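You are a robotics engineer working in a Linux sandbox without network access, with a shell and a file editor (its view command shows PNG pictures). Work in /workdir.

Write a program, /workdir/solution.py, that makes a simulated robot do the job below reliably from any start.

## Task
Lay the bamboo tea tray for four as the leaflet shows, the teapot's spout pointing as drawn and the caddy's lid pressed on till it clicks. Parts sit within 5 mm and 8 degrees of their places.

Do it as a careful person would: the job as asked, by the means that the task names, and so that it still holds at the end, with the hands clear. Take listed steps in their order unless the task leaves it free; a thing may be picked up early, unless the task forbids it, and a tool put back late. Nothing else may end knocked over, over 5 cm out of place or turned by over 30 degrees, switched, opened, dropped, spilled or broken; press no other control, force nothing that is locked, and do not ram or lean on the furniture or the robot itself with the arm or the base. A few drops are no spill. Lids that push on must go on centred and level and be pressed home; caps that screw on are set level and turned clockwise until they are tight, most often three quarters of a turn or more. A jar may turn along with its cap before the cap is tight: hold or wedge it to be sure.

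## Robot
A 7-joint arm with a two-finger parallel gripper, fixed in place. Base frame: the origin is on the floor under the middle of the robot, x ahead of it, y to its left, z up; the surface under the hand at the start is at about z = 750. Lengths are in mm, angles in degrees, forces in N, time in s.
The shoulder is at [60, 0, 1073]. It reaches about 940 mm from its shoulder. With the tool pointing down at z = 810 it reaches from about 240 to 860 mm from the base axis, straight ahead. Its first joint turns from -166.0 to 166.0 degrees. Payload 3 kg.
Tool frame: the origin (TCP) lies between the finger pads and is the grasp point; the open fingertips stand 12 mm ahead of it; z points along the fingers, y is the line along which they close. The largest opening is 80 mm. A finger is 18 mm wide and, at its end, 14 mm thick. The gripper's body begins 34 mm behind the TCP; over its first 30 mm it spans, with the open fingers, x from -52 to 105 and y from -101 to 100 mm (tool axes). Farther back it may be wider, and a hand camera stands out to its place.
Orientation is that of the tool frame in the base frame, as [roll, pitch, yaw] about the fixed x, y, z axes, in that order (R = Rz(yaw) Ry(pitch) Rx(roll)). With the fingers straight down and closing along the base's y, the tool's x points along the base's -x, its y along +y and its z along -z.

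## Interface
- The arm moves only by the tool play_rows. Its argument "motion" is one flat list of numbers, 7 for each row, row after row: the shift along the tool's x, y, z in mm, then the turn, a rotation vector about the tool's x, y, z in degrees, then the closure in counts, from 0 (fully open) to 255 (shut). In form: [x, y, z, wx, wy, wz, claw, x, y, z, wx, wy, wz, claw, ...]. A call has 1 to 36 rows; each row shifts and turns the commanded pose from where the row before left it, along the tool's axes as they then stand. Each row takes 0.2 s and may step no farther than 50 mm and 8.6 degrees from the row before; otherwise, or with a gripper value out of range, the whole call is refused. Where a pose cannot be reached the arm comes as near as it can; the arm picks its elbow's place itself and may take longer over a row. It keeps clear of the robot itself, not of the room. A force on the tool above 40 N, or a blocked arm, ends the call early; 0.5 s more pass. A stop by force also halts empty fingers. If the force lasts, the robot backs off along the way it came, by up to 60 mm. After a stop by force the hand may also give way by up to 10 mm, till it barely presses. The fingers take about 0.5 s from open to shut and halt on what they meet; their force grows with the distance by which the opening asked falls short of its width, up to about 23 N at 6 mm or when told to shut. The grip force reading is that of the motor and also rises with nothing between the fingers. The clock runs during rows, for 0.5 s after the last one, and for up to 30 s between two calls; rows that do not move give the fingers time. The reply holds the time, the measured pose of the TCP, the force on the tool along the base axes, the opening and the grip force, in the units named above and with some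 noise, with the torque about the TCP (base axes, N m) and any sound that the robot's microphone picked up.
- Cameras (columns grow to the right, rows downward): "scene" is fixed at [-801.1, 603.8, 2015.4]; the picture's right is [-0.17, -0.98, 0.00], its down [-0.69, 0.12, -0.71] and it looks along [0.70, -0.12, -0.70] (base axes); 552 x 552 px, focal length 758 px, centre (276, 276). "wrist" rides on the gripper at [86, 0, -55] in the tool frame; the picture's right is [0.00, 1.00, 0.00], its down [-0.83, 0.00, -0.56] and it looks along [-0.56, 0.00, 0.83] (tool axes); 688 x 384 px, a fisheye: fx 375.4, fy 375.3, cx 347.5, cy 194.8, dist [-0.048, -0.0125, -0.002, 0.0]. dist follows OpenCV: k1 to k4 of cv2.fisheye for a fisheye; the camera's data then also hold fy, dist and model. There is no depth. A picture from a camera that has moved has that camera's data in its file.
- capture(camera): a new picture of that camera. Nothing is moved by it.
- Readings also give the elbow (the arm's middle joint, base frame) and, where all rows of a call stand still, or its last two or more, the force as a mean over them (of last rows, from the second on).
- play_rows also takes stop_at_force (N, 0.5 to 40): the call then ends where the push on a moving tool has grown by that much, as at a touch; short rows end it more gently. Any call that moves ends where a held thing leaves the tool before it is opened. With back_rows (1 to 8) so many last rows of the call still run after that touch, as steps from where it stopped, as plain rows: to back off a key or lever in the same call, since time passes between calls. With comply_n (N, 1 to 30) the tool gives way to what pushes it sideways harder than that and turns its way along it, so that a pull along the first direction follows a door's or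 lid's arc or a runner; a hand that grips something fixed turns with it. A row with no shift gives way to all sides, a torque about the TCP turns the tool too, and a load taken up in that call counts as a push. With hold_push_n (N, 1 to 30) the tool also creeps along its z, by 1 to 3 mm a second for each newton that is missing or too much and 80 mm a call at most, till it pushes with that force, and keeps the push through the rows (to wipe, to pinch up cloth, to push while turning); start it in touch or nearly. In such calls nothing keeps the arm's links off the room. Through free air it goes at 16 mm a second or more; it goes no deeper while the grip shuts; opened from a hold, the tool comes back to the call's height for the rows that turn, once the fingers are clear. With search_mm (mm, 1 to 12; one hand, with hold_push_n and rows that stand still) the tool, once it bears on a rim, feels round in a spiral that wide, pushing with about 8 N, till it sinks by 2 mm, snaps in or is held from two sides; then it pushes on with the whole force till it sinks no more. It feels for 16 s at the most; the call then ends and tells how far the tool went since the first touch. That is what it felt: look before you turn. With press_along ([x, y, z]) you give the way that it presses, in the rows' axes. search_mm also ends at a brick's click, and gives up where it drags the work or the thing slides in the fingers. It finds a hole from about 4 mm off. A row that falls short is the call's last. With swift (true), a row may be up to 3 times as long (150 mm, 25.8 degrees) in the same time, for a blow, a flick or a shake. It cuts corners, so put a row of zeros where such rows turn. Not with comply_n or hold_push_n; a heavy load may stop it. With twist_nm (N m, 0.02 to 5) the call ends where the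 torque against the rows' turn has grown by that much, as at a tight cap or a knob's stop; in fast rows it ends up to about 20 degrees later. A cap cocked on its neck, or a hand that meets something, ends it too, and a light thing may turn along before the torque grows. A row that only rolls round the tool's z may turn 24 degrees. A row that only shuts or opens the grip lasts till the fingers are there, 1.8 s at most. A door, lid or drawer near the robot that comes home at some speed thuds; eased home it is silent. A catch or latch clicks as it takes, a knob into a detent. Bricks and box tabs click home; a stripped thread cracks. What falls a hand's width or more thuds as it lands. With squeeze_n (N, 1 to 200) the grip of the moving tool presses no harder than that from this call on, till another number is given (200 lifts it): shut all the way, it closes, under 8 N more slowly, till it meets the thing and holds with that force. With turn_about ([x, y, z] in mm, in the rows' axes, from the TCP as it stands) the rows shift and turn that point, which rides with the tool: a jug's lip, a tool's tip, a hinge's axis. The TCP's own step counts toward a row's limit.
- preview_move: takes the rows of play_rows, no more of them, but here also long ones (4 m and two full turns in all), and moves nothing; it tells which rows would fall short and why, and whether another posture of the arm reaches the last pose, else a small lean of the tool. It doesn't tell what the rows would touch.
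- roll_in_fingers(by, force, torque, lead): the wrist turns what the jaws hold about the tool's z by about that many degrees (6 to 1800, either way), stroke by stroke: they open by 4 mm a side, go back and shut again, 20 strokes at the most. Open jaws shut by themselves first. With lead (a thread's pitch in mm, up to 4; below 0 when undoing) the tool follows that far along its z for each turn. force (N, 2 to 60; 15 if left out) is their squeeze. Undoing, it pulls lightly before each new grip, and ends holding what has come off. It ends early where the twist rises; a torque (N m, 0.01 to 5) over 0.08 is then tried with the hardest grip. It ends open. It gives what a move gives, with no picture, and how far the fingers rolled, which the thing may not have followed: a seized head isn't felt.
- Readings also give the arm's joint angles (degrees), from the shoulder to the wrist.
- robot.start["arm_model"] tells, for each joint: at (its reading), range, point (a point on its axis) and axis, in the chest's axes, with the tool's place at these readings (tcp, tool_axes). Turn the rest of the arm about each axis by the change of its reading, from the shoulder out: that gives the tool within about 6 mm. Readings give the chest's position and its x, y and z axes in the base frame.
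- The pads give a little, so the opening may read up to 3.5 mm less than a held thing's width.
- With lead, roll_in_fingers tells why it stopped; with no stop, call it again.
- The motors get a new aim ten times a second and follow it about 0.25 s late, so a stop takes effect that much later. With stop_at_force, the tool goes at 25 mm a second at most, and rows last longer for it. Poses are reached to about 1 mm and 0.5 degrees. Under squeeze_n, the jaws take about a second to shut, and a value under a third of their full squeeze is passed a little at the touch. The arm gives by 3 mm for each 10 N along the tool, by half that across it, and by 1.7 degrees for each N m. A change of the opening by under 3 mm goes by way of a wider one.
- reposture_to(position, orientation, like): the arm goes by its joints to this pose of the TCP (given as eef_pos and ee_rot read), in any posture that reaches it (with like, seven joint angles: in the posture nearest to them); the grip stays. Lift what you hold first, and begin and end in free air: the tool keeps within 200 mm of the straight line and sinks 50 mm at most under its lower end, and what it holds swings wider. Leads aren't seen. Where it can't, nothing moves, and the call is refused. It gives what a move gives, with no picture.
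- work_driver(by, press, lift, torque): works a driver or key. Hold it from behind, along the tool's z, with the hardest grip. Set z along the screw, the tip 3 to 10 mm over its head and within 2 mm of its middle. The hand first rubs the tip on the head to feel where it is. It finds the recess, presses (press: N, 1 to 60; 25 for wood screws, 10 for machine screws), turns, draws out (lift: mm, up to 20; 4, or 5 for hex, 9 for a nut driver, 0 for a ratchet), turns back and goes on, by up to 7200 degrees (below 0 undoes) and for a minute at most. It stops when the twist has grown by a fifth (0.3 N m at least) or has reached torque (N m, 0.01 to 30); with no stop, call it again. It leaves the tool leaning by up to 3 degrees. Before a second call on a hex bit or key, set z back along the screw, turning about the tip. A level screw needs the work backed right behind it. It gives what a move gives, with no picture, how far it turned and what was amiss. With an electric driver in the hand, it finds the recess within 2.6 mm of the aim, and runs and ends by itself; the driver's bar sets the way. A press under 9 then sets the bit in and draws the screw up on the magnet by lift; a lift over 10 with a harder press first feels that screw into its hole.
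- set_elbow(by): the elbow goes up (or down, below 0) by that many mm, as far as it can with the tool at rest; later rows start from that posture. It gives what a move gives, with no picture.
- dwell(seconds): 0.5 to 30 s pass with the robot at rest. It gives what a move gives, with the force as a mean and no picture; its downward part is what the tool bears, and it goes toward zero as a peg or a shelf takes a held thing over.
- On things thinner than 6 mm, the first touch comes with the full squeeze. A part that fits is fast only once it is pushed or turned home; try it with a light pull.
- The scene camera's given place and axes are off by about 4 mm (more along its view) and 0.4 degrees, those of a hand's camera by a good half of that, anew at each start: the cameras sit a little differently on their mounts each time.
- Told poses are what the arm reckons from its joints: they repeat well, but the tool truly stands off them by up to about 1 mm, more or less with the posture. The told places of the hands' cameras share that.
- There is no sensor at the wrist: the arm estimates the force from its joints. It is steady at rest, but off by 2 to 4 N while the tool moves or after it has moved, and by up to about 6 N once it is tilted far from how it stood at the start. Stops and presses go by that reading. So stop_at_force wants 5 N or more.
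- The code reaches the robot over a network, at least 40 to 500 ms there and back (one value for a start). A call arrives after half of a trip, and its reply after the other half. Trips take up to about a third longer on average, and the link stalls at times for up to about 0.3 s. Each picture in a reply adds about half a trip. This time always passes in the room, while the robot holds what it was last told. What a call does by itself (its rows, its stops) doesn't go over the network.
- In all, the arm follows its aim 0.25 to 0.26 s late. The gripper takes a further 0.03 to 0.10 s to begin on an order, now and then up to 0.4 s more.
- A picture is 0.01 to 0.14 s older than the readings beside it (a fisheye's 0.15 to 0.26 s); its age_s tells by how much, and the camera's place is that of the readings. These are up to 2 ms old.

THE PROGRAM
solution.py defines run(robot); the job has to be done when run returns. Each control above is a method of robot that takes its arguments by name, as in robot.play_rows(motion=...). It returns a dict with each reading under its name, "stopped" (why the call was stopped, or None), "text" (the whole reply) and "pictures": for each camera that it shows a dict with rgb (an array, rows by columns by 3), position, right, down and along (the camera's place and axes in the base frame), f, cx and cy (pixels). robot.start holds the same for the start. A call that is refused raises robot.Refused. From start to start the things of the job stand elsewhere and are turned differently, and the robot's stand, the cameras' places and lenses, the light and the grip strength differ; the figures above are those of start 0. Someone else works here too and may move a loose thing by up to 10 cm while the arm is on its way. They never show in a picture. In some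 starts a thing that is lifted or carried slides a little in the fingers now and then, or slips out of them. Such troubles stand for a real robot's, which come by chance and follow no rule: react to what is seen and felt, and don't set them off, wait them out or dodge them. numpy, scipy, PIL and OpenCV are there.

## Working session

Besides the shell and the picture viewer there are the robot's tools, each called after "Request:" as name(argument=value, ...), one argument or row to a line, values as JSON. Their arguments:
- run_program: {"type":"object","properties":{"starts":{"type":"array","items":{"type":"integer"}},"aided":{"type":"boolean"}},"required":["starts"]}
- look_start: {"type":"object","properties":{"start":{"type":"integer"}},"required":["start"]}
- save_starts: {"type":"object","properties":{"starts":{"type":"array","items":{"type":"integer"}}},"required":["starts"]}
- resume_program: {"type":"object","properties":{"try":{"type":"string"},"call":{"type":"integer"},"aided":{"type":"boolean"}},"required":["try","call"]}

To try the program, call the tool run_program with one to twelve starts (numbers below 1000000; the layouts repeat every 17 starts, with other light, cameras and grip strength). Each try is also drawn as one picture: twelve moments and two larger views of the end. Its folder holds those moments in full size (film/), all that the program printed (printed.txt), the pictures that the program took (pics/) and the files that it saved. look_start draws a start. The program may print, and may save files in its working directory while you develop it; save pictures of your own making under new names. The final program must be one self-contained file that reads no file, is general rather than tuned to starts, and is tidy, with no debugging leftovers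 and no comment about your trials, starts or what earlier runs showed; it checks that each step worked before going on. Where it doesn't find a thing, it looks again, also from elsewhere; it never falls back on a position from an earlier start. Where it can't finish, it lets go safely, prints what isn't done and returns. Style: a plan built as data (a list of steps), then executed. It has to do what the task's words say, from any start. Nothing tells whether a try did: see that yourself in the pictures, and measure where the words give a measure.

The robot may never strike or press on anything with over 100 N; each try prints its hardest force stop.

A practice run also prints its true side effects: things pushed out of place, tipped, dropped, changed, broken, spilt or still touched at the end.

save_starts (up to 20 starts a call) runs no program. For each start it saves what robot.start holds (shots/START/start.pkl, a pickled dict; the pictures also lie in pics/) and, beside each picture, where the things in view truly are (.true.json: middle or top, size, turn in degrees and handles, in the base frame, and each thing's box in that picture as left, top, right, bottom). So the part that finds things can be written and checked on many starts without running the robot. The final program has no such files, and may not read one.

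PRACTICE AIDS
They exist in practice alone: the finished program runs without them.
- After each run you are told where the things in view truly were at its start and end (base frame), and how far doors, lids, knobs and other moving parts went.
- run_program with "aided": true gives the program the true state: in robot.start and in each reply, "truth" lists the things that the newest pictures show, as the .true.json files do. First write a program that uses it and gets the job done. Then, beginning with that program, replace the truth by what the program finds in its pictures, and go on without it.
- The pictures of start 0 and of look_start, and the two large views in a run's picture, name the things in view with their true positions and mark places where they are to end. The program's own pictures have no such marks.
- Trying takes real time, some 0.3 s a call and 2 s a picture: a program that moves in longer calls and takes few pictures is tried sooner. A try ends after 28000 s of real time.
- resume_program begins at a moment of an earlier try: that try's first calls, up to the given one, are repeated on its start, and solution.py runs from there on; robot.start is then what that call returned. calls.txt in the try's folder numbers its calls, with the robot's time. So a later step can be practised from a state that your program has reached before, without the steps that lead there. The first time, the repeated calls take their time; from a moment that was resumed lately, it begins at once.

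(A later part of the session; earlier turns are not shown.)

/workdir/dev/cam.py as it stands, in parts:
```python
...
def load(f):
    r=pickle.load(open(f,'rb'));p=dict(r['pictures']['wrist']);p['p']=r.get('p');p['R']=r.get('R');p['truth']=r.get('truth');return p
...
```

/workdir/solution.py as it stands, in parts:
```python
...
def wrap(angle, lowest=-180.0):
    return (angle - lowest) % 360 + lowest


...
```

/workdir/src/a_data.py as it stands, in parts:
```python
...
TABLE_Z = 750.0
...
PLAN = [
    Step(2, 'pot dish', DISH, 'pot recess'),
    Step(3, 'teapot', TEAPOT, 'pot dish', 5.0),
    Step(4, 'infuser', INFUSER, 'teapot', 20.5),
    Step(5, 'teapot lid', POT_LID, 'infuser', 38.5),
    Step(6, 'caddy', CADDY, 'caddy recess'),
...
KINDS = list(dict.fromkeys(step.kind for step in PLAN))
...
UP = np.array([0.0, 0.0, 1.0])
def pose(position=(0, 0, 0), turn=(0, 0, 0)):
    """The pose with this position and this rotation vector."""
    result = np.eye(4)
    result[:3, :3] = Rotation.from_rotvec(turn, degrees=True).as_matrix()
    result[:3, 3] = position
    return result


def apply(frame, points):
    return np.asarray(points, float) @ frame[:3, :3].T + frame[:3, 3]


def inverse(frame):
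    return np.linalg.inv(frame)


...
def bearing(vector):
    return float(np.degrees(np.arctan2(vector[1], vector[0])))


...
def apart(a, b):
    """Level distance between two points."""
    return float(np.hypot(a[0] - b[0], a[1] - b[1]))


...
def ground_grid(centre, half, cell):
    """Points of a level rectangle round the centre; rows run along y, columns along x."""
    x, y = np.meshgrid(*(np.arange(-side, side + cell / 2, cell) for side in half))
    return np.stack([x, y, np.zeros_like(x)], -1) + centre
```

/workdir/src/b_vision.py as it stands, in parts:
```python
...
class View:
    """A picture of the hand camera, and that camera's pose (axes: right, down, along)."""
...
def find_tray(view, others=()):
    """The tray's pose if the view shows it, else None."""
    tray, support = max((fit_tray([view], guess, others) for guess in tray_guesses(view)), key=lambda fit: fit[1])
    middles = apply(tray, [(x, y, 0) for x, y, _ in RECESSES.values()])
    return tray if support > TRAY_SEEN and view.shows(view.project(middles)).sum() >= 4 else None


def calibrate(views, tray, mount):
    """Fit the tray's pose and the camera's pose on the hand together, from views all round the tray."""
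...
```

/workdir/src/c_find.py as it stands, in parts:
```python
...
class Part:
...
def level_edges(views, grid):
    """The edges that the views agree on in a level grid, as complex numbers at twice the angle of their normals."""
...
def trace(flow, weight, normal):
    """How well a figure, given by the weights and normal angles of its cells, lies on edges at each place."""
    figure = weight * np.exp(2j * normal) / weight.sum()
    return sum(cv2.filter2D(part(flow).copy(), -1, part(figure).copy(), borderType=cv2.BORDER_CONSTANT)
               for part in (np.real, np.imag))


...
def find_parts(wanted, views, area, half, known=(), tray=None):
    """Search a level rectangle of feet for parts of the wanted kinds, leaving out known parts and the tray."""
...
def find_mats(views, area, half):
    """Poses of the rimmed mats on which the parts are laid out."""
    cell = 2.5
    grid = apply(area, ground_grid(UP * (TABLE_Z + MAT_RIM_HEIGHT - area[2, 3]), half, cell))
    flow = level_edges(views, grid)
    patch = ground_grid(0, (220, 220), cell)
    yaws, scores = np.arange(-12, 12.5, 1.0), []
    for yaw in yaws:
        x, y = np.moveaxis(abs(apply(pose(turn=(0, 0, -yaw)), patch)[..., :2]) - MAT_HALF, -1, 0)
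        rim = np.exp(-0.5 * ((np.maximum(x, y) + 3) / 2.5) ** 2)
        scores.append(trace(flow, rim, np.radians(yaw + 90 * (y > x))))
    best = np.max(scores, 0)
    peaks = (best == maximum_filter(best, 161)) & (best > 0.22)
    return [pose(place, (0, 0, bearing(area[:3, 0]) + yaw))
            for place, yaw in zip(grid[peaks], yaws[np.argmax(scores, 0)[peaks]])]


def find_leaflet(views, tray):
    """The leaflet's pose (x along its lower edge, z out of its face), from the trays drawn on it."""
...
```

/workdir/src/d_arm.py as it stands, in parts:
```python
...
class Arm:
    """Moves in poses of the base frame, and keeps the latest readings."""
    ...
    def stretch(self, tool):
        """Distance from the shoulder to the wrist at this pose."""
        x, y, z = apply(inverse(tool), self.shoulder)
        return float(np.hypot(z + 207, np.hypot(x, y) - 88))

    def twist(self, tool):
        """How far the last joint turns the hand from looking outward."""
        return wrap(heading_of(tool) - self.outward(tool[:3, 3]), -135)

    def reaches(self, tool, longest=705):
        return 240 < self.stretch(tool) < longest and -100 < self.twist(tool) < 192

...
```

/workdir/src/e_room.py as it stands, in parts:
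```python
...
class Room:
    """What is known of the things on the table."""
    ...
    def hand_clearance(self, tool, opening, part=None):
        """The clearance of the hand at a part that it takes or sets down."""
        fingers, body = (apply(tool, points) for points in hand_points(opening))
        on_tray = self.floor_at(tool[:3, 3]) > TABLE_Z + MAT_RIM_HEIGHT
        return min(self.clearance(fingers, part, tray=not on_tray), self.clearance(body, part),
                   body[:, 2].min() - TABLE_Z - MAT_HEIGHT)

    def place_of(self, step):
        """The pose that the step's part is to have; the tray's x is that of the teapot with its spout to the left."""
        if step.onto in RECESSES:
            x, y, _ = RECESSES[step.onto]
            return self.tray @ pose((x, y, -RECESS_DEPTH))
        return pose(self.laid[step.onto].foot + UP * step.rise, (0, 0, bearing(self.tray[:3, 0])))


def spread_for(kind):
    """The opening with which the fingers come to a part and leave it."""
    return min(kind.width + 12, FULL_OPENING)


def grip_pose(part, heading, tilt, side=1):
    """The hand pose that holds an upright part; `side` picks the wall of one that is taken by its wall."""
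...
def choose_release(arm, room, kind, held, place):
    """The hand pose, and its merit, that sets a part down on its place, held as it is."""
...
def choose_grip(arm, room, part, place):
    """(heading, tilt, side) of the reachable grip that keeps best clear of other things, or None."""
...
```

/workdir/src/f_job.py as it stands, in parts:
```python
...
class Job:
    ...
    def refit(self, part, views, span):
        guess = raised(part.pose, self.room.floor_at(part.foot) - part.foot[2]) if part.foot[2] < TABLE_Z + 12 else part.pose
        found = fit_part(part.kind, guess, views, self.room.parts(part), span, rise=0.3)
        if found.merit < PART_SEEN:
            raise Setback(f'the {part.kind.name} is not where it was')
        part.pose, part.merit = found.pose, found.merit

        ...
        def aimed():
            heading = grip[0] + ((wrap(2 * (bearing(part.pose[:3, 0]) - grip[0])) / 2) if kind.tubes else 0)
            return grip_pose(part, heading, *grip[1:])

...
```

```bash
cd /workdir && cat src/e_room.py src/f_job.py dev/tail.py dev/h.py tmp/t2.py
```

```text
# ---------------------------------------------------------------- keeping clear

PAD_CENTRE = 6.0  # ahead of the TCP


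def hand_points(opening):
    """Points on those sides of the fingers and of the rest of the hand that could meet something."""
    gap = opening / 2
    fingers = [(x, side * (gap + y), z) for side in (-1, 1) for x in (-9, 0, 9)
               for y, z in ((0, 12), (7, 12), (14, 12), (15, -6), (21, -14), (27, -22))]
    body = [(x, y, z) for y in np.linspace(-101, 101, 21)
            for x, z in ((-22, -35), (0, -35), (22, -35), (-31, -62), (31, -62), (-32, -100), (32, -100))]
    body += product((-52, -38), (-30, -15, 0, 15, 30), (-38, -70))
    body += product((70, 84, 98, 110), (-18, 0, 18), (-40, -80))
    body += [58 * spoke + UP * z for spoke in spokes(12) for z in (-115, -170, -230, -290)]
    return np.array(fingers, float), np.array(body, float)


def part_points(kind):
    """Points on the underside of a part, in its own frame."""
    rings = [r * spokes(12) + UP * z for r, z, _ in kind.profile[1:kind.shape[:, 0].argmax() + 1]]
    line, _, radii = tube_lines(kind, 8.0)
    return np.vstack(rings + [line - UP * radii[:, None]])


def gap_to_block(aside, above):
    """Distance from an upright block, given the distances from its side and its top; below 0 inside."""
    return np.hypot(np.maximum(aside, 0), np.maximum(above, 0)) + np.minimum(np.maximum(aside, above), 0)


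@dataclass
class Room:
    """What is known of the things on the table."""
    tray: np.ndarray
    leaflet: np.ndarray
    mats: list = field(default_factory=list)
    loose: list = field(default_factory=list)
    laid: dict = field(default_factory=dict)

    def parts(self, but=None):
        return [part for part in (*self.loose, *self.laid.values()) if part is not but]

    def floor_at(self, point):
        """Height of the tray's top, a mat or the table, whichever lies under the point."""
        def over(frame, half):
            return (abs(apply(inverse(frame), point)[:2]) < half).all()
        if over(self.tray, TRAY_HALF):
            return self.tray[2, 3]
        return TABLE_Z + MAT_HEIGHT * any(over(mat, MAT_HALF) for mat in self.mats)

    def clearance(self, points, but=None, tray=True):
        """The least distance of the points from the leaflet, the mats' rims, the tray and the parts."""
        x, y, z = apply(inverse(self.leaflet), points).T
        gaps = [gap_to_block(np.maximum(abs(x) - LEAFLET_HALF_WIDTH, y - LEAFLET_LENGTH), z) - 4]
        for mat in self.mats:
            local = apply(inverse(mat), points)
            gaps.append(gap_to_block(abs((abs(local[:, :2]) - MAT_HALF).max(1) + 4) - 5, 3 * local[:, 2]))
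        if tray:
            local = apply(inverse(self.tray), points)
            gaps.append(gap_to_block((abs(local[:, :2]) - TRAY_HALF).max(1), local[:, 2]))
        for part in self.parts(but):
            aside = np.linalg.norm(points[:, :2] - part.middle[:2], axis=1)
            if aside.min() < 130:
                gaps += [gap_to_block(aside - r, points[:, 2] - part.foot[2] - z) for r, z in part.kind.tiers]
                line, _, radii = tube_lines(part.kind, 8.0)
                gaps += [gap_to_block(np.linalg.norm(points[:, :2] - at[:2], axis=1) - r, points[:, 2] - at[2] - r)
                         for at, r in zip(apply(part.pose, line), radii)]
        return float(np.min(gaps))

    def hand_clearance(self, tool, opening, part=None):
        """The clearance of the hand at a part that it takes or sets down."""
        fingers, body = (apply(tool, points) for points in hand_points(opening))
        on_tray = self.floor_at(tool[:3, 3]) > TABLE_Z + MAT_RIM_HEIGHT
        return min(self.clearance(fingers, part, tray=not on_tray), self.clearance(body, part),
                   body[:, 2].min() - TABLE_Z - MAT_HEIGHT)

    def place_of(self, step):
        """The pose that the step's part is to have; the tray's x is that of the teapot with its spout to the left."""
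        if step.onto in RECESSES:
            x, y, _ = RECESSES[step.onto]
            return self.tray @ pose((x, y, -RECESS_DEPTH))
        return pose(self.laid[step.onto].foot + UP * step.rise, (0, 0, bearing(self.tray[:3, 0])))


def spread_for(kind):
    """The opening with which the fingers come to a part and leave it."""
    return min(kind.width + 12, FULL_OPENING)


def grip_pose(part, heading, tilt, side=1):
    """The hand pose that holds an upright part; `side` picks the wall of one that is taken by its wall."""
    kind = part.kind
    level = hand_pose(part.foot, heading)
    dip = PAD_CENTRE * np.cos(np.radians(tilt)) + 9 * np.sin(np.radians(abs(tilt)))
    pads = apply(level, (0, side * kind.grip_r, 12 - kind.grip_z - dip))
    return hand_pose(pads, heading, tilt) @ pose(turn=(side * kind.grip_roll, 0, 0)) @ pose((0, 0, -PAD_CENTRE))


def choose_release(arm, room, kind, held, place):
    """The hand pose, and its merit, that sets a part down on its place, held as it is."""
    options = []
    for yaw in [0] if kind.tubes else range(0, 360, 10):
        tool = place @ pose(turn=(0, 0, yaw)) @ inverse(held)
        if arm.reaches(tool):
            gap = room.hand_clearance(tool, spread_for(kind) - 4)
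            options.append((min(gap, 4) * 3 + min(gap, 14) - abs(arm.twist(tool)) / 40, tool))
    return max(options, key=lambda option: option[0], default=(-np.inf, None))


def choose_grip(arm, room, part, place):
    """(heading, tilt, side) of the reachable grip that keeps best clear of other things, or None."""
    kind = part.kind
    headings = bearing(part.pose[:3, 0]) + np.array([0, 180]) if kind.tubes else np.arange(0, 360, 7.5)
    options = []
    for grip in product(headings, (10, *range(0, -50, -5)), (1, -1) if kind.grip_r else (1,)):
        tool = grip_pose(part, *grip)
        if arm.reaches(tool, 716):
            cost = abs(grip[1]) / 2.5 + abs(arm.twist(tool)) / 60 + max(arm.stretch(tool) - 700, 0) / 2
            options.append((cost, grip, tool))
    best = (-np.inf, None)
    for cost, grip, tool in sorted(options, key=lambda option: option[0]):
        if 27 - cost < best[0]:
            break
        gap = room.hand_clearance(tool, spread_for(kind), part)
        merit = min(gap, 3) * 5 + min(gap, 12) - cost
        if merit > best[0] and choose_release(arm, room, kind, inverse(tool) @ part.pose, place)[1] is not None:
            best = (merit, grip)
    return best[1]


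# ---------------------------------------------------------------- the job

CALIBRATION_LOOKS = ((0, -15, 340), (-85, 0, 220), (0, 8, 210), (85, 0, 220))  # turn, tilt, distance
SURVEY_SPOTS = ((-300, 110), (-470, -30), (-290, -140), (0, -170), (290, -130), (470, -20), (330, 150))
SURVEY_HALF = (660, 340)
LOOK_HEIGHT = 120.0


class Setback(Exception):
    """Something did not go as it should."""


class Job:
    def __init__(self, robot):
        self.robot = robot
        self.arm = Arm(robot)
        self.mount = NOMINAL_MOUNT
        self.room = None
        self.held = None  # a Part, with its pose in the tool frame

    # ---- looking

    def look(self):
        picture = self.robot.capture(camera='wrist')['pictures']['wrist']
        return View(picture, self.arm.tool, self.arm.opening, self.mount)

    def overview_pose(self, target, distance=330.0):
        """A reachable pose that looks at the target as nearly from above as may be."""
        for shortfall, tilt in product(range(0, 400, 50), range(-20, 25, 5)):
            nearer = target - shortfall * unit((target - self.arm.shoulder) * (1, 1, 0))
            tool = look_pose(nearer, self.arm.outward(target), tilt, distance)
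            if self.arm.stretch(tool) < 670:
                break
        return tool

    def locate_tray(self):
        arm = self.arm
        tray = find_tray(self.look())
        first = arm.outward(arm.position)
        for swing in (0, -35, 35, -70, 70, -105, 105):
            if tray is not None:
                return tray
            heading = np.clip(first + swing, -120, 120)
            arm.move(hand_pose(apply(pose(arm.shoulder, (0, 0, heading)), (430, 0, 10)), heading, -12), rest=1)
            tray = find_tray(self.look())
        raise Setback('the tray was not found')

    def survey(self):
        """Find the tray, calibrate the camera on it, then find everything round it."""
        arm = self.arm
        tray, views = self.locate_tray(), []
        middle = apply(tray, (0, -25, 0))
        for turn, tilt, distance in CALIBRATION_LOOKS:
            arm.move(look_pose(middle, arm.outward(middle) + turn, tilt, distance), rest=1)
            views.append(self.look())
        tray, self.mount, support = calibrate(views, fit_tray(views[:1], tray)[0], NOMINAL_MOUNT)
        if support < TRAY_SEEN:
            raise Setback('the pictures of the tray do not agree')
        arm.move(self.overview_pose(middle))
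        for x, y in SURVEY_SPOTS:
            arm.move(self.overview_pose(apply(tray, (x, y, -20))), rest=1)
            views.append(self.look())
        area = tray @ pose((0, 20, MAT_HEIGHT / 2 - TRAY_HEIGHT))
        self.room = Room(tray, find_leaflet(views, tray), find_mats(views, area, SURVEY_HALF),
                         find_parts([step.kind for step in PLAN], views, area, SURVEY_HALF, tray=tray))

    # ---- moving

    def travel(self, goal, rest=1):
        """Go to the goal by way of the lowest height at which hand and load pass over everything."""
        arm, room = self.arm, self.room
        points = np.vstack(hand_points(FULL_OPENING if self.held is None else arm.opening))
        if self.held is not None:
            points = np.vstack([points, apply(self.held.pose, part_points(self.held.kind))])
        tallest = max([room.tray[2, 3]] + [part.foot[2] + part.kind.height for part in room.loose])
        for height in np.arange(min(arm.aim[2, 3], goal[2, 3]), 1120, 10):
            start, end = (raised(tool, max(height - tool[2, 3], 0)) for tool in (arm.aim, goal))
            swept = np.vstack([apply(tool, points) for tool in [start] + arm.path(start, end, 15)])
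            if swept[:, 2].min() > tallest + 10 and room.clearance(swept) > 16:
                break
        stops = [start] * bool(start[2, 3] > arm.aim[2, 3]) + [end] * bool(end[2, 3] > goal[2, 3]) + [goal]
        if not arm.move(*stops, pace=45 if self.held is None else 35, rest=rest):
            raise Setback(f"the arm was stopped on its way ({arm.reply['stopped']})")

    def lower(self, goal, pace, force):
        """Go down to the goal slowly. False if something was met on the way."""
        return self.arm.move(self.arm.true_up(goal), pace=pace, stop_at_force=force)

    # ---- taking a part

    def refit(self, part, views, span):
        guess = raised(part.pose, self.room.floor_at(part.foot) - part.foot[2]) if part.foot[2] < TABLE_Z + 12 else part.pose
        found = fit_part(part.kind, guess, views, self.room.parts(part), span, rise=0.3)
        if found.merit < PART_SEEN:
            raise Setback(f'the {part.kind.name} is not where it was')
        part.pose, part.merit = found.pose, found.merit

    def take(self, part, place):
        arm, room, kind = self.arm, self.room, part.kind
        grip = choose_grip(arm, room, part, place)
        if grip is None:
            raise Setback(f'the {kind.name} is out of reach')
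        arm.set_opening(FULL_OPENING)
        self.travel(grip_pose(part, *grip) @ pose((0, 0, -LOOK_HEIGHT)))
        views = [self.look()]
        self.refit(part, views, 6)

        def aimed():
            heading = grip[0] + ((wrap(2 * (bearing(part.pose[:3, 0]) - grip[0])) / 2) if kind.tubes else 0)
            return grip_pose(part, heading, *grip[1:])

        over = kind.height - kind.grip_z + 12
        arm.move(raised(aimed(), over + 22), pace=25, rest=1)
        views.append(self.look())
        self.refit(part, views, 2)
        goal = aimed()
        arm.set_opening(spread_for(kind))
        arm.move(arm.true_up(raised(goal, over + 3)), pace=8, rest=1)
        if kind.tubes:
            self.lower(raised(goal, 24), 3, 8)
            arm.home_in(raised(goal, 24))
        if not self.lower(goal, 3, 8):
            raise Setback(f'the fingers met something at the {kind.name}')
        arm.home_in(goal, 0.6, 2)
        arm.fingers(0)
        if not kind.width - 6 < arm.opening < kind.width + 3:
            raise Setback(f'the fingers shut on {arm.opening:.0f} mm, not on the {kind.name}')
        held = inverse(arm.tool) @ part.pose
        held[1, 3] = (inverse(goal) @ part.pose)[1, 3]
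        self.held = Part(kind, held)
        room.loose.remove(part)
        arm.move(raised(arm.aim, 15), pace=5)

    # ---- setting it down

    def see_held(self):
        """Measure how the part lies in the fingers."""
        view, held = self.look(), self.held
        kind = held.kind
        spread = (1.5, 0.5, 1.5, 4 if kind.grip_r else 0.5, 2, 2 if kind.grip_r or kind.tubes else 0.01)
        found, held.merit = fit_pose([view], lambda eye: part_outline(kind, eye), view.tool @ held.pose, spread,
                                     trial_grid((3, 0.5), (1, 0.5), (3, 0.5), (12, 1.5) if kind.grip_r else None, (4, 2)),
                                     pivot=view.tool @ pose(UP * PAD_CENTRE))
        if held.merit > PART_SEEN:
            held.pose = inverse(view.tool) @ found

    def set_down(self, step, place):
        arm, room, kind = self.arm, self.room, step.kind
        goal = choose_release(arm, room, kind, self.held.pose, place)[1]
        depth = RECESS_DEPTH if step.onto in RECESSES else room.laid[step.onto].kind.height - step.rise
        self.travel(raised(goal, depth + 18))
        self.see_held()
        hanging = goal @ self.held.pose
        if not kind.tubes:
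            place = pose(place[:3, 3], (0, 0, bearing(hanging[:3, 0])))
        goal = place @ inverse(self.held.pose)
        arm.move(arm.true_up(raised(goal, depth + 4)), pace=5)
        arm.home_in(raised(goal, depth + 4))
        if depth > 15:
            self.lower(raised(goal, 10), 3, 8)
        self.lower(raised(goal, -2), 1, 6)
        self.short = arm.position[2] - goal[2, 3]
        arm.fingers(spread_for(kind) - (0 if kind.tubes else 4))
        self.held = None
        arm.move(raised(arm.aim, kind.height - kind.grip_z + 17), pace=6)
        part = room.laid[step.part] = Part(kind, place)
        if step.press:
            self.press(part)
        arm.move(raised(arm.aim, 25))
        arm.set_opening(FULL_OPENING)
        arm.move(hand_pose(part.foot + UP * (kind.height + LOOK_HEIGHT), heading_of(goal)), rest=1)
        found = fit_part(kind, place, [self.look()], room.parts(part), 6, rise=0.3)
        part.pose, part.merit = found.pose, found.merit

    def press(self, part):
        arm = self.arm
        top = hand_pose(part.foot + UP * (part.kind.height + 12), heading_of(arm.aim))
        arm.move(raised(top, 20))
        arm.fingers(20)
        self.lower(raised(top, -2), 1, 6)
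        for k in range(5):
            arm.move(raised(arm.aim, -2), pace=1, rest=2)

    def lay(self, step):
        place = self.room.place_of(step)
        part = min((part for part in self.room.loose if part.kind is step.kind), key=lambda part: apart(part.foot, place[:3, 3]))
        self.arm.tidy_elbow()
        self.take(part, place)
        self.set_down(step, place)


def run(robot):
    job = Job(robot)
    job.survey()
    for step in PLAN:
        job.lay(step)


# ======== DEV
import pickle, traceback, time
np.set_printoptions(precision=1, suppress=True, linewidth=200)
_out = open('log.txt', 'w'); _looks = []; _fits = []; _n = [0]
def L(*a): print(*a, file=_out, flush=True)
def P(T): return f'{T[:3, 3]}{turn_of(T)}'
class _Spy:
    def __init__(s, r): s._r = r; s.start = r.start; s.Refused = r.Refused
    def __getattr__(s, name):
        def call(**kw):
            rep = getattr(s._r, name)(**kw); _n[0] += 1
            if name == 'capture':
                _looks.append(dict(pic=dict(rep['pictures']['wrist'], rgb=None), truth=rep.get('truth'), call=_n[0]))
            else:
                extra = [l for l in rep['text'].split('\n') if l.split(':')[0] not in ('clock', 'eef_pos', 'ee_rot', 'contact_force', 'wrist_torque', 'opening', 'grip_force', 'joint angles', 'elbow', "joints allow a turn about the tool's z of", 'chest position', 'chest axes', 'stops so far')]
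                L(f"    #{_n[0]} {name[:4]} n{len(kw.get('motion', [])) // 7} t{rep.get('clock')} p{rep.get('eef_pos')} F{rep.get('contact_force')} o{rep.get('opening')} g{rep.get('grip_force')} J{np.round(rep.get('joint angles', [])).astype(int)}", ' '.join(extra).replace('(the readings are from after the stop); the commanded pose is now the measured one', '[reset]'))
            return rep
        return call
_look = Job.look
def look(s):
    v = _look(s); v.id = len(_looks) - 1; _looks[-1].update(tool=v.tool, opening=s.arm.opening, mount=s.mount); return v
Job.look = look
def _wrap(name, before=None, after=None):
    f = getattr(Job, name)
    def g(s, *a, **k):
        b = before(s, *a) if before else None
        try: r = f(s, *a, **k)
        except Setback as e: L('  SETBACK in', name, e); raise
        if after: after(s, b, *a)
        return r
    setattr(Job, name, g)
def _rec(tag, kind, guess, found, ids, others=()): _fits.append((tag, kind.name, guess, found, ids, [(p.kind.name, p.pose.copy()) for p in others]))
_fit_part = fit_part
def fit_part(kind, guess, views, others=(), *a, **k):
    r = _fit_part(kind, guess, views, others, *a, **k)
    if a or k:
        L(f'  fit {kind.name} v{[v.id for v in views]} merit {r.merit:.2f} at {r.foot} d{r.foot - guess[:3, 3]} {turn_of(inverse(guess) @ r.pose)}'); _rec('fit', kind, guess, r.pose, [v.id for v in views], others)
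    return r
_choose_grip = choose_grip
def choose_grip(arm, room, part, *a):
    g = _choose_grip(arm, room, part, *a)
    if g: T = grip_pose(part, *g); L(f'  grip {np.array(g)} gap {room.hand_clearance(T, spread_for(part.kind), part):.1f} stretch {arm.stretch(T):.0f} twist {arm.twist(T):.0f}')
    return g
def _held(s, b, *a):
    L(f'  held v{len(_looks) - 1} merit {s.held.merit:.2f} foot d{s.held.foot - b[:3, 3]} turn {turn_of(s.held.pose @ inverse(b))} o{s.arm.opening}'); _rec('held', s.held.kind, s.arm.tool @ b, s.arm.tool @ s.held.pose, [len(_looks) - 1])
_wrap('see_held', lambda s, *a: s.held.pose.copy(), _held)
_wrap('lay', lambda s, step: L('STEP', step.part, 'call', _n[0], 'cpu', round(time.process_time())))
_wrap('set_down', None, lambda s, b, *a: L('  short', round(getattr(s, 'short', 0), 1)))
_wrap('survey', None, lambda s, b: L('tray', P(s.room.tray), 'mount', P(inverse(NOMINAL_MOUNT) @ s.mount), 'leaf', P(inverse(s.room.tray) @ s.room.leaflet), 'mats', [P(inverse(s.room.tray) @ m) for m in s.room.mats], len(s.room.loose), min((round(p.merit, 2), p.kind.name) for p in s.room.loose)))
_run = run
def run(robot):
    try: _run(_Spy(robot))
    except Exception: L(traceback.format_exc()); print('CRASH')
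    pickle.dump((_looks, _fits), open('dev.pkl', 'wb'))
import glob,pickle,json,time,re,sys
exec(compile(''.join(open(f).read() for f in sorted(glob.glob('/workdir/src/*.py'))),'ALL','exec'))
np.set_printoptions(precision=2,suppress=True,linewidth=200)
def truth(n):
    T=[]
    for c in('scene','wrist'):
        for t in json.load(open(f'/workdir/shots/{n%17}/pics/000_{c}.true.json'))['things']:
            if t['centre'] not in [u['centre'] for u in T]: T.append(t)
    return T
exec(open('dev/h.py').read())
class FR:
    start=pickle.load(open('shots/0/start.pkl','rb'))
arm=Arm(FR)
for f in sorted(glob.glob('runs/00[45]*/log.pkl')):
    n=int(re.search(r'start(\d+)',f)[1]);L=pickle.load(open(f,'rb'));T=truth(n)
    V=[View(p,t,o) for _,p,t,o in L]
    if n==12: continue
    tray,m2,sup=calibrate(V[:4],find_tray(V[0]),NOMINAL_MOUNT)
    V=[View(p,t,o,m2) for _,p,t,o in L];t=time.time();area=tray@pose((0,20,-30))
    room=Room(tray,find_leaflet(V,tray),find_mats(V,area,SURVEY_HALF),find_parts([s.kind for s in PLAN],V,area,SURVEY_HALF,tray=tray))
    f=lambda T:(*(inverse(tray)@T)[:2,3].round().tolist(),round(bearing((inverse(tray)@T)[:3,0])))
    print(n,sup,f(room.leaflet),[f(m) for m in room.mats],len(room.loose),min(p.merit for p in room.loose),time.time()-t);t=time.time();o=[]
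    for st in PLAN:
        pl=room.place_of(st);p=[p for p in room.loose if p.kind is st.kind][0];g=choose_grip(arm,room,p,pl);G=grip_pose(p,*g);gap=room.hand_clearance(G,spread_for(p.kind),p)
        room.loose.remove(p);R=choose_release(arm,room,p.kind,inverse(G)@p.pose,pl)[1]
        o.append(f'{st.part[:8]} {arm.twist(G):.0f},{g[1]},g{gap:.0f}>{arm.twist(R):.0f},g{room.hand_clearance(R,spread_for(p.kind)-4):.0f}');room.laid[st.part]=Part(p.kind,pl)
    print('  ',' | '.join(o),round(time.time()-t))
```

View /workdir/start0/pics/000_wrist.png

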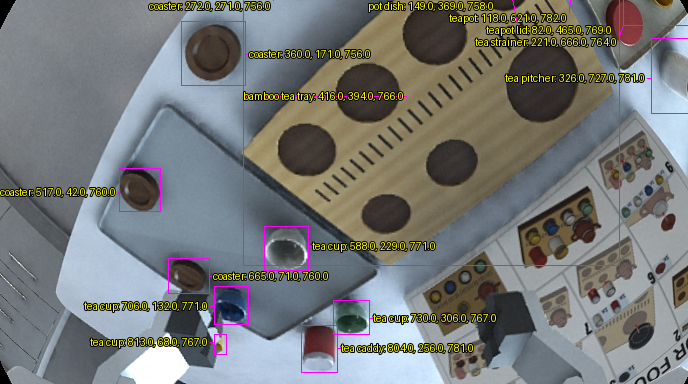

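```bash
cd /workdir && cat > tmp/t4.py <<'E'
exec(open('dev/h.py').read())
out={}
for f in sorted(glob.glob('runs/00[45]*/log.pkl')):
    n=int(re.search(r'start(\d+)',f)[1]);L=pickle.load(open(f,'rb'))
    if n==12: continue
    V=[View(p,t,o) for _,p,t,o in L]
    tray,m2,sup=calibrate(V[:4],find_tray(V[0]),NOMINAL_MOUNT)
    V=[View(p,t,o,m2) for _,p,t,o in L];area=tray@pose((0,20,-30))
    cell = 2.5
    grid = apply(area, ground_grid(UP * (TABLE_Z + MAT_RIM_HEIGHT - area[2, 3]), SURVEY_HALF, cell))
    flow = level_edges(V, grid)
    patch = ground_grid(0, (220, 220), cell)
    yaws, scores = np.arange(-12, 12.5, 1.0), []
    for yaw in yaws:
        x, y = np.moveaxis(abs(apply(pose(turn=(0, 0, -yaw)), patch)[..., :2]) - MAT_HALF, -1, 0)
        rim = np.exp(-0.5 * ((np.maximum(x, y) + 3) / 2.5) ** 2)
        scores.append(trace(flow, rim, np.radians(yaw + 90 * (y > x))))
    best = np.max(scores, 0)
    peaks = (best == maximum_filter(best, 161)) & (best > 0.15)
    print(n,[(apply(inverse(tray),p)[:2].round().tolist(),round(float(s),2)) for p,s in zip(grid[peaks],best[peaks])])
    parts=find_parts([s.kind for s in PLAN],V,area,SURVEY_HALF,tray=tray)
    out[n]=(tray,find_leaflet(V,tray),sorted([(-s,p,y) for p,s,y in zip(grid[peaks].tolist(),best[peaks],yaws[np.argmax(scores, 0)[peaks]])])[:2],[(p.kind.name,p.pose) for p in parts])
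pickle.dump(out,open('tmp/rooms.pkl','wb'))
E
python3 tmp/t4.py; python3 -c "
import json
for t in json.load(open('shots/6/pics/000_scene.true.json'))['things']: print(t)
" | cut -c1-220
```

```text
1 [([55.0, -282.0], 0.19), ([558.0, -110.0], 0.28), ([312.0, -78.0], 0.57), ([-325.0, -67.0], 0.58), ([-60.0, 48.0], 0.24), ([-310.0, 268.0], 0.23)]
10 [([568.0, -77.0], 0.28), ([-317.0, -45.0], 0.59), ([320.0, -40.0], 0.57), ([63.0, 50.0], 0.3)]
11 [([-565.0, -77.0], 0.23), ([565.0, -77.0], 0.29), ([-318.0, -42.0], 0.54), ([320.0, -40.0], 0.53), ([-73.0, 45.0], 0.31), ([-293.0, 295.0], 0.17)]
13 [([-318.0, -43.0], 0.51), ([320.0, -40.0], 0.57), ([53.0, 48.0], 0.28), ([318.0, 292.0], 0.17)]
2 [([-565.0, -85.0], 0.23), ([568.0, -75.0], 0.29), ([-318.0, -50.0], 0.55), ([320.0, -48.0], 0.57), ([-73.0, 28.0], 0.27), ([-340.0, 282.0], 0.2), ([333.0, 295.0], 0.2)]
6 [([-565.0, -80.0], 0.23), ([568.0, -77.0], 0.27), ([-318.0, -45.0], 0.56), ([320.0, -40.0], 0.62), ([68.0, 58.0], 0.27), ([-360.0, 288.0], 0.18), ([313.0, 292.0], 0.2), ([-122.0, 360.0], 0.19)]
{'name': 'bamboo tea tray', 'centre': [416.0, 394.0, 766.0], 'size': [340.0, 220.0, 32.0], 'yaw': -45.0, 'tilt': 0, 'foot_top_z': [750.0, 782.0], 'box': [206, 294, 304, 358]}
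{'name': 'pot dish', 'centre': [131.0, 474.0, 762.0], 'size': [91.0, 91.0, 17.0], 'yaw': -45.0, 'tilt': 0, 'foot_top_z': [754.0, 771.0], 'box': [176, 307, 198, 323]}
{'name': 'teapot', 'centre': [-26.0, 666.0, 778.0], 'size': [133.0, 78.0, 57.0], 'yaw': 171.0, 'tilt': 0, 'foot_top_z': [750.0, 807.0], 'box': [146, 282, 173, 299]}
{'name': 'infuser', 'centre': [42.0, 535.0, 777.0], 'size': [56.0, 56.0, 46.0], 'yaw': 155.0, 'tilt': 0, 'foot_top_z': [754.0, 800.0], 'box': [160, 298, 174, 312]}
{'name': 'teapot lid', 'centre': [175.0, 378.0, 765.0], 'size': [57.0, 57.0, 31.0], 'yaw': 84.0, 'tilt': 0, 'foot_top_z': [750.0, 781.0], 'box': [187, 324, 202, 335]}
{'name': 'tea pitcher', 'centre': [181.0, 643.0, 785.0], 'size': [57.0, 57.0, 62.0], 'yaw': 7.0, 'tilt': 0, 'foot_top_z': [754.0, 816.0], 'box': [196, 281, 210, 298]}
{'name': 'tea strainer', 'centre': [259.0, 793.0, 760.0], 'size': [59.0, 59.0, 21.0], 'yaw': 146.0, 'tilt': 0, 'foot_top_z': [750.0, 771.0], 'box': [216, 274, 227, 282]}
{'name': 'tea caddy', 'centre': [779.0, 59.0, 781.0], 'size': [51.0, 51.0, 62.0], 'yaw': -133.0, 'tilt': 0, 'foot_top_z': [750.0, 812.0], 'box': [364, 364, 384, 389]}
{'name': 'coaster', 'centre': [272.0, 282.0, 756.0], 'size': [56.0, 56.0, 13.0], 'yaw': -20.0, 'tilt': 0, 'foot_top_z': [750.0, 763.0], 'box': [209, 339, 225, 351]}
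{'name': 'tea cup', 'centre': [909.0, 171.0, 767.0], 'size': [50.0, 48.0, 34.0], 'yaw': -107.0, 'tilt': 0, 'foot_top_z': [750.0, 784.0], 'box': [388, 342, 403, 357]}
{'name': 'coaster', 'centre': [373.0, 187.0, 756.0], 'size': [56.0, 56.0, 13.0], 'yaw': 176.0, 'tilt': 0, 'foot_top_z': [750.0, 763.0], 'box': [236, 355, 253, 369]}
{'name': 'tea cup', 'centre': [802.0, 261.0, 767.0], 'size': [50.0, 48.0, 34.0], 'yaw': -92.0, 'tilt': 0, 'foot_top_z': [750.0, 784.0], 'box': [350, 329, 364, 342]}
{'name': 'coaster', 'centre': [584.0, -7.0, 760.0], 'size': [56.0, 56.0, 13.0], 'yaw': -45.0, 'tilt': 0, 'foot_top_z': [754.0, 767.0], 'box': [309, 395, 328, 415]}
{'name': 'tea cup', 'centre': [660.0, 200.0, 771.0], 'size': [50.0, 48.0, 34.0], 'yaw': 94.0, 'tilt': 0, 'foot_top_z': [754.0, 788.0], 'box': [318, 341, 332, 356]}
{'name': 'coaster', 'centre': [729.0, -8.0, 756.0], 'size': [56.0, 56.0, 13.0], 'yaw': 54.0, 'tilt': 0, 'foot_top_z': [750.0, 763.0], 'box': [356, 392, 376, 411]}
{'name': 'tea cup', 'centre': [619.0, 282.0, 771.0], 'size': [50.0, 48.0, 34.0], 'yaw': 69.0, 'tilt': 0, 'foot_top_z': [754.0, 788.0], 'box': [302, 328, 316, 341]}
```

```bash
cd /workdir && sed -i 's/(best > 0.22)/(best > 0.4)/' src/c_find.py && cat > tmp/t5.py <<'E'
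exec(open('dev/h.py').read())
class FR:
    start=pickle.load(open('shots/0/start.pkl','rb'))
arm=Arm(FR)
K={k.name:k for k in KINDS}
for n,(tray,leaf,mats,parts) in pickle.load(open('tmp/rooms.pkl','rb')).items():
    room=Room(tray,leaf,[pose(p,(0,0,bearing(tray[:3,0])+y)) for _,p,y in mats],[Part(K[k],p) for k,p in parts]);t=time.time();o=[]
    for st in PLAN:
        pl=room.place_of(st);p=[p for p in room.loose if p.kind is st.kind][0];g=choose_grip(arm,room,p,pl)
        room.loose.remove(p)
        if g is None:
            o.append(f'{st.part} NONE {p.foot} {apart(p.foot,arm.shoulder):.0f} {bearing(p.pose[:3,0]):.0f}')
        else:
            G=grip_pose(p,*g);gap=room.hand_clearance(G,spread_for(p.kind),p)
            R=choose_release(arm,room,p.kind,inverse(G)@p.pose,pl)[1]
            o.append(f'{st.part[:8]} {arm.twist(G):.0f},{g[1]},g{gap:.0f}>{arm.twist(R):.0f},g{room.hand_clearance(R,spread_for(p.kind)-4):.0f}')
        room.laid[st.part]=Part(p.kind,pl)
    print(n,'  ',' | '.join(o),round(time.time()-t))
print(FR.start['arm_model'])
E
python3 tmp/t5.py
```

```text
1    pot dish -18,0,g17>4,g40 | teapot 54,0,g4>80,g6 | infuser 2,0,g50>0,g4 | teapot l 2,0,g43>-2,g11 | caddy 20,10,g14>4,g58 | pitcher 0,0,g35>-24,g14 | caddy li 106,-20,g3>2,g7 | strainer 167,-15,g36>4,g6 | coaster  4,0,g42>1,g17 | coaster  -65,0,g3>19,g10 | coaster  4,0,g24>-35,g17 | coaster  -19,0,g13>-34,g15 | green cu -13,0,g16>3,g14 | white cu -1,0,g36>19,g14 | blue cup -3,0,g30>-17,g14 | yellow c -33,0,g16>-16,g14 4
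10    pot dish -9,0,g16>3,g37 | teapot 74,0,g41>67,g6 | infuser 2,0,g44>-3,g4 | teapot l 3,0,g34>-1,g11 | caddy -1,0,g41>2,g53 | pitcher 155,-15,g70>27,g15 | caddy li 94,-40,g4>2,g6 | strainer -3,0,g20>5,g6 | coaster  -3,0,g28>-1,g19 | coaster  -1,0,g13>3,g10 | coaster  0,0,g18>-47,g16 | coaster  1,0,g17>32,g14 | green cu 11,0,g21>-3,g14 | white cu -33,0,g13>-2,g14 | blue cup 1,0,g27>8,g14 | yellow c 159,-15,g11>-1,g14 4
11    pot dish -6,0,g12>4,g29 | teapot 51,0,g23>81,g6 | infuser 2,0,g64>3,g4 | teapot l -5,0,g14>3,g11 | caddy -3,0,g51>-3,g45 | pitcher 3,0,g43>-27,g22 | caddy li -21,0,g18>2,g6 | strainer -63,0,g22>0,g5 | coaster  3,-10,g17>-27,g15 | coaster  3,-15,g38>141,g15 | coaster  -49,0,g17>-24,g14 | coaster  35,0,g16>-26,g15 | green cu -1,10,g27>-3,g14 | white cu -89,0,g18>24,g14 | blue cup -1,0,g32>-17,g14 | yellow c 2,0,g24>-1,g14 3
13    pot dish 18,0,g15>3,g28 | teapot 45,-20,g11>69,g6 | infuser 1,0,g59>2,g4 | teapot l 21,0,g12>2,g11 | caddy 0,0,g48>-1,g44 | pitcher 2,0,g69>28,g22 | caddy li 176,-40,g5>-1,g6 | strainer 177,-40,g17>-5,g6 | coaster  2,0,g30>0,g18 | coaster  -78,0,g15>1,g8 | coaster  -0,0,g33>-43,g14 | coaster  -40,0,g12>36,g17 | green cu -3,0,g29>3,g14 | white cu -44,0,g20>8,g14 | blue cup -3,0,g40>12,g14 | yellow c 4,0,g16>19,g14 3
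2    pot dish -18,0,g15>-2,g28 | teapot 41,0,g38>65,g6 | infuser 2,0,g76>-5,g4 | teapot l 4,0,g13>0,g11 | caddy -1,0,g45>-5,g41 | pitcher 169,-30,g44>35,g15 | caddy li -26,0,g18>-5,g6 | strainer 154,-15,g16>3,g6 | coaster  -65,0,g17>-6,g18 | coaster  -8,0,g15>3,g10 | coaster  -3,-10,g15>116,g14 | coaster  -2,0,g19>35,g17 | green cu -2,0,g62>-3,g14 | white cu -35,0,g13>1,g14 | blue cup -3,0,g29>9,g14 | yellow c -1,0,g23>20,g14 3
6    pot dish 35,0,g12>4,g28 | teapot NONE [-24.57 666.37 751.02] 672 170 | infuser -2,0,g70>8,g4 | teapot l 2,0,g23>3,g11 | caddy 3,0,g33>-4,g44 | pitcher 3,0,g53>-27,g17 | caddy li 104,-20,g2>1,g7 | strainer -1,10,g13>-5,g6 | coaster  -1,0,g23>2,g17 | coaster  -1,0,g27>-36,g11 | coaster  91,-30,g2>141,g15 | coaster  1,0,g19>-39,g15 | green cu 176,-30,g36>89,g14 | white cu 3,0,g32>14,g14 | blue cup -3,0,g18>-23,g14 | yellow c -19,0,g12>-11,g14 4
{'at': [43.46, -16.9, 0.17, 140.72, 0.06, 56.11, 43.58], 'range': [[-164.0, 164.0], [-99.0, 99.0], [-164.0, 164.0], [6.0, 174.0], [-164.0, 164.0], [-33.0, 179.0], [-209.0, 119.0]], 'point': [[60.0, 0.0, 0.0], [60.0, 0.0, 0.0], [-6.7, -63.2, 302.4], [50.5, -8.7, 326.3], [314.7, 242.9, 181.1], [314.7, 242.9, 181.1], [378.6, 303.7, 74.2]], 'axis': [[0.0, 0.0, 1.0], [-0.6878, 0.7259, 0.0], [-0.211, -0.2, 0.9568], [-0.6899, 0.724, -0.0008], [0.6018, 0.5728, -0.5566], [-0.6895, 0.7243, 0.0], [0.0009, 0.0008, -1.0]], 'slides': [False, False, False, False, False, False, False], 'tcp': [378.7, 303.8, -25.8], 'tool_axes': [[-1.0, -0.0001, -0.0009], [-0.0001, 1.0, 0.0008], [0.0009, 0.0008, -1.0]]}
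```

```bash
cd /workdir && python3 - <<'E'
import re
s=open('src/e_room.py').read()
s=s.replace("""    headings = bearing(part.pose[:3, 0]) + np.array([0, 180]) if kind.tubes else np.arange(0, 360, 7.5)
    options = []
    for grip in product(headings, (10, *range(0, -50, -5)), (1, -1) if kind.grip_r else (1,)):
        tool = grip_pose(part, *grip)
        if arm.reaches(tool, 716):
            cost = abs(grip[1]) / 2.5 + abs(arm.twist(tool)) / 60 + max(arm.stretch(tool) - 700, 0) / 2
""","""    options = []
    for turn, tilt, side in product(np.arange(0, 360, 7.5), (10, *range(0, -50, -5)), (1, -1) if kind.grip_r else (1,)):
        grip = (bearing(part.pose[:3, 0]) + turn, tilt, side)
        tool = grip_pose(part, *grip)
        off_spout = abs(wrap(2 * turn)) / 2 if kind.tubes else 0
        if off_spout <= 45 and arm.reaches(tool, 716):
            cost = abs(tilt) / 2.5 + off_spout / 10 + abs(arm.twist(tool)) / 60 + max(arm.stretch(tool) - 700, 0) / 2
""")
open('src/e_room.py','w').write(s)
s=open('src/f_job.py').read()
s=s.replace("""        def aimed():
            heading = grip[0] + ((wrap(2 * (bearing(part.pose[:3, 0]) - grip[0])) / 2) if kind.tubes else 0)
            return grip_pose(part, heading, *grip[1:])

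""","").replace("aimed()","grip_pose(part, *grip)").replace("self.refit(part, views, 6)\n\n","self.refit(part, views, 6)\n")
open('src/f_job.py','w').write(s)
s=open('src/d_arm.py').read()
s=s.replace("-100 < self.twist(tool) < 192","-106 < self.twist(tool) < 196")
open('src/d_arm.py','w').write(s)
E
python3 tmp/t5.py | cut -c1-90; cat src/*.py dev/tail.py > solution.py
```

```text
1    pot dish -18,0,g17>4,g40 | teapot 77,0,g12>103,g6 | infuser 2,0,g50>0,g4 | teapot l 2
10    pot dish -9,0,g16>3,g37 | teapot 74,0,g41>67,g6 | infuser 2,0,g44>-3,g4 | teapot l 3
11    pot dish -6,0,g12>4,g29 | teapot 51,0,g23>81,g6 | infuser 2,0,g64>3,g4 | teapot l -5
13    pot dish 18,0,g15>3,g28 | teapot 60,0,g16>84,g6 | infuser 1,0,g59>2,g4 | teapot l 21
2    pot dish -18,0,g15>-2,g28 | teapot 41,0,g38>65,g6 | infuser 2,0,g76>-5,g4 | teapot l 
6    pot dish 35,0,g12>4,g28 | teapot 73,0,g34>-102,g6 | infuser -2,0,g70>8,g4 | teapot l 
{'at': [43.46, -16.9, 0.17, 140.72, 0.06, 56.11, 43.58], 'range': [[-164.0, 164.0], [-99.0
```

Request:
run_program(
  starts=[0],
  aided=true,
)

```text
start 0: the program ran to its end; ended at 556 s after 352 calls; force stops 0; side effects: none; picture: runs/006_start0/film.png
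truly, at the start (base frame, mm): bamboo tea tray middle [416.0, 394.0, 766.0], turned -45.0 degrees; pot dish middle [149.0, 369.0, 758.0], turned 176.0 degrees; teapot middle [118.0, 621.0, 782.0], turned -48.0 degrees; infuser middle [23.0, 570.0, 777.0], turned -48.0 degrees; teapot lid middle [82.0, 465.0, 769.0], turned 33.0 degrees; tea pitcher middle [326.0, 727.0, 781.0], turned 149.0 degrees; tea strainer middle [221.0, 666.0, 764.0], turned -153.0 degrees; tea caddy middle [804.0, 256.0, 781.0], turned -58.0 degrees; coaster middle [272.0, 271.0, 756.0], turned 28.0 degrees; tea cup middle [730.0, 306.0, 767.0], turned -131.0 degrees; coaster middle [665.0, 71.0, 760.0], turned -130.0 degrees; tea cup middle [588.0, 229.0, 771.0], turned -45.0 degrees; coaster middle [360.0, 171.0, 756.0], turned -156.0 degrees; tea cup middle [706.0, 132.0, 771.0], turned -139.0 degrees; coaster middle [517.0, 42.0, 760.0], turned 81.0 degrees; tea cup middle [813.0, 68.0, 767.0], turned 46.0 degrees
truly, at the end (base frame, mm): bamboo tea tray middle [420.0, 392.0, 766.0], turned -45.0 degrees; pot dish middle [380.0, 493.0, 786.0], turned 161.0 degrees; teapot middle [381.0, 494.0, 811.0], turned -45.0 degrees; infuser middle [379.0, 495.0, 827.0], turned -78.0 degrees; teapot lid middle [380.0, 496.0, 858.0], turned -2.0 degrees; tea pitcher middle [475.0, 405.0, 811.0], turned 114.0 degrees; tea strainer middle [476.0, 402.0, 843.0], turned 175.0 degrees; tea caddy middle [538.0, 341.0, 811.0], turned -42.0 degrees; coaster middle [285.0, 435.0, 786.0], turned 43.0 degrees; tea cup middle [287.0, 436.0, 806.0], turned -96.0 degrees; coaster middle [461.0, 261.0, 784.0], turned 25.0 degrees; tea cup middle [345.0, 377.0, 806.0], turned -90.0 degrees; coaster middle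 [343.0, 378.0, 787.0], turned -172.0 degrees; tea cup middle [403.0, 319.0, 806.0], turned -134.0 degrees; coaster middle [401.0, 319.0, 786.0], turned 46.0 degrees; tea cup middle [462.0, 261.0, 804.0], turned 61.0 degrees
```

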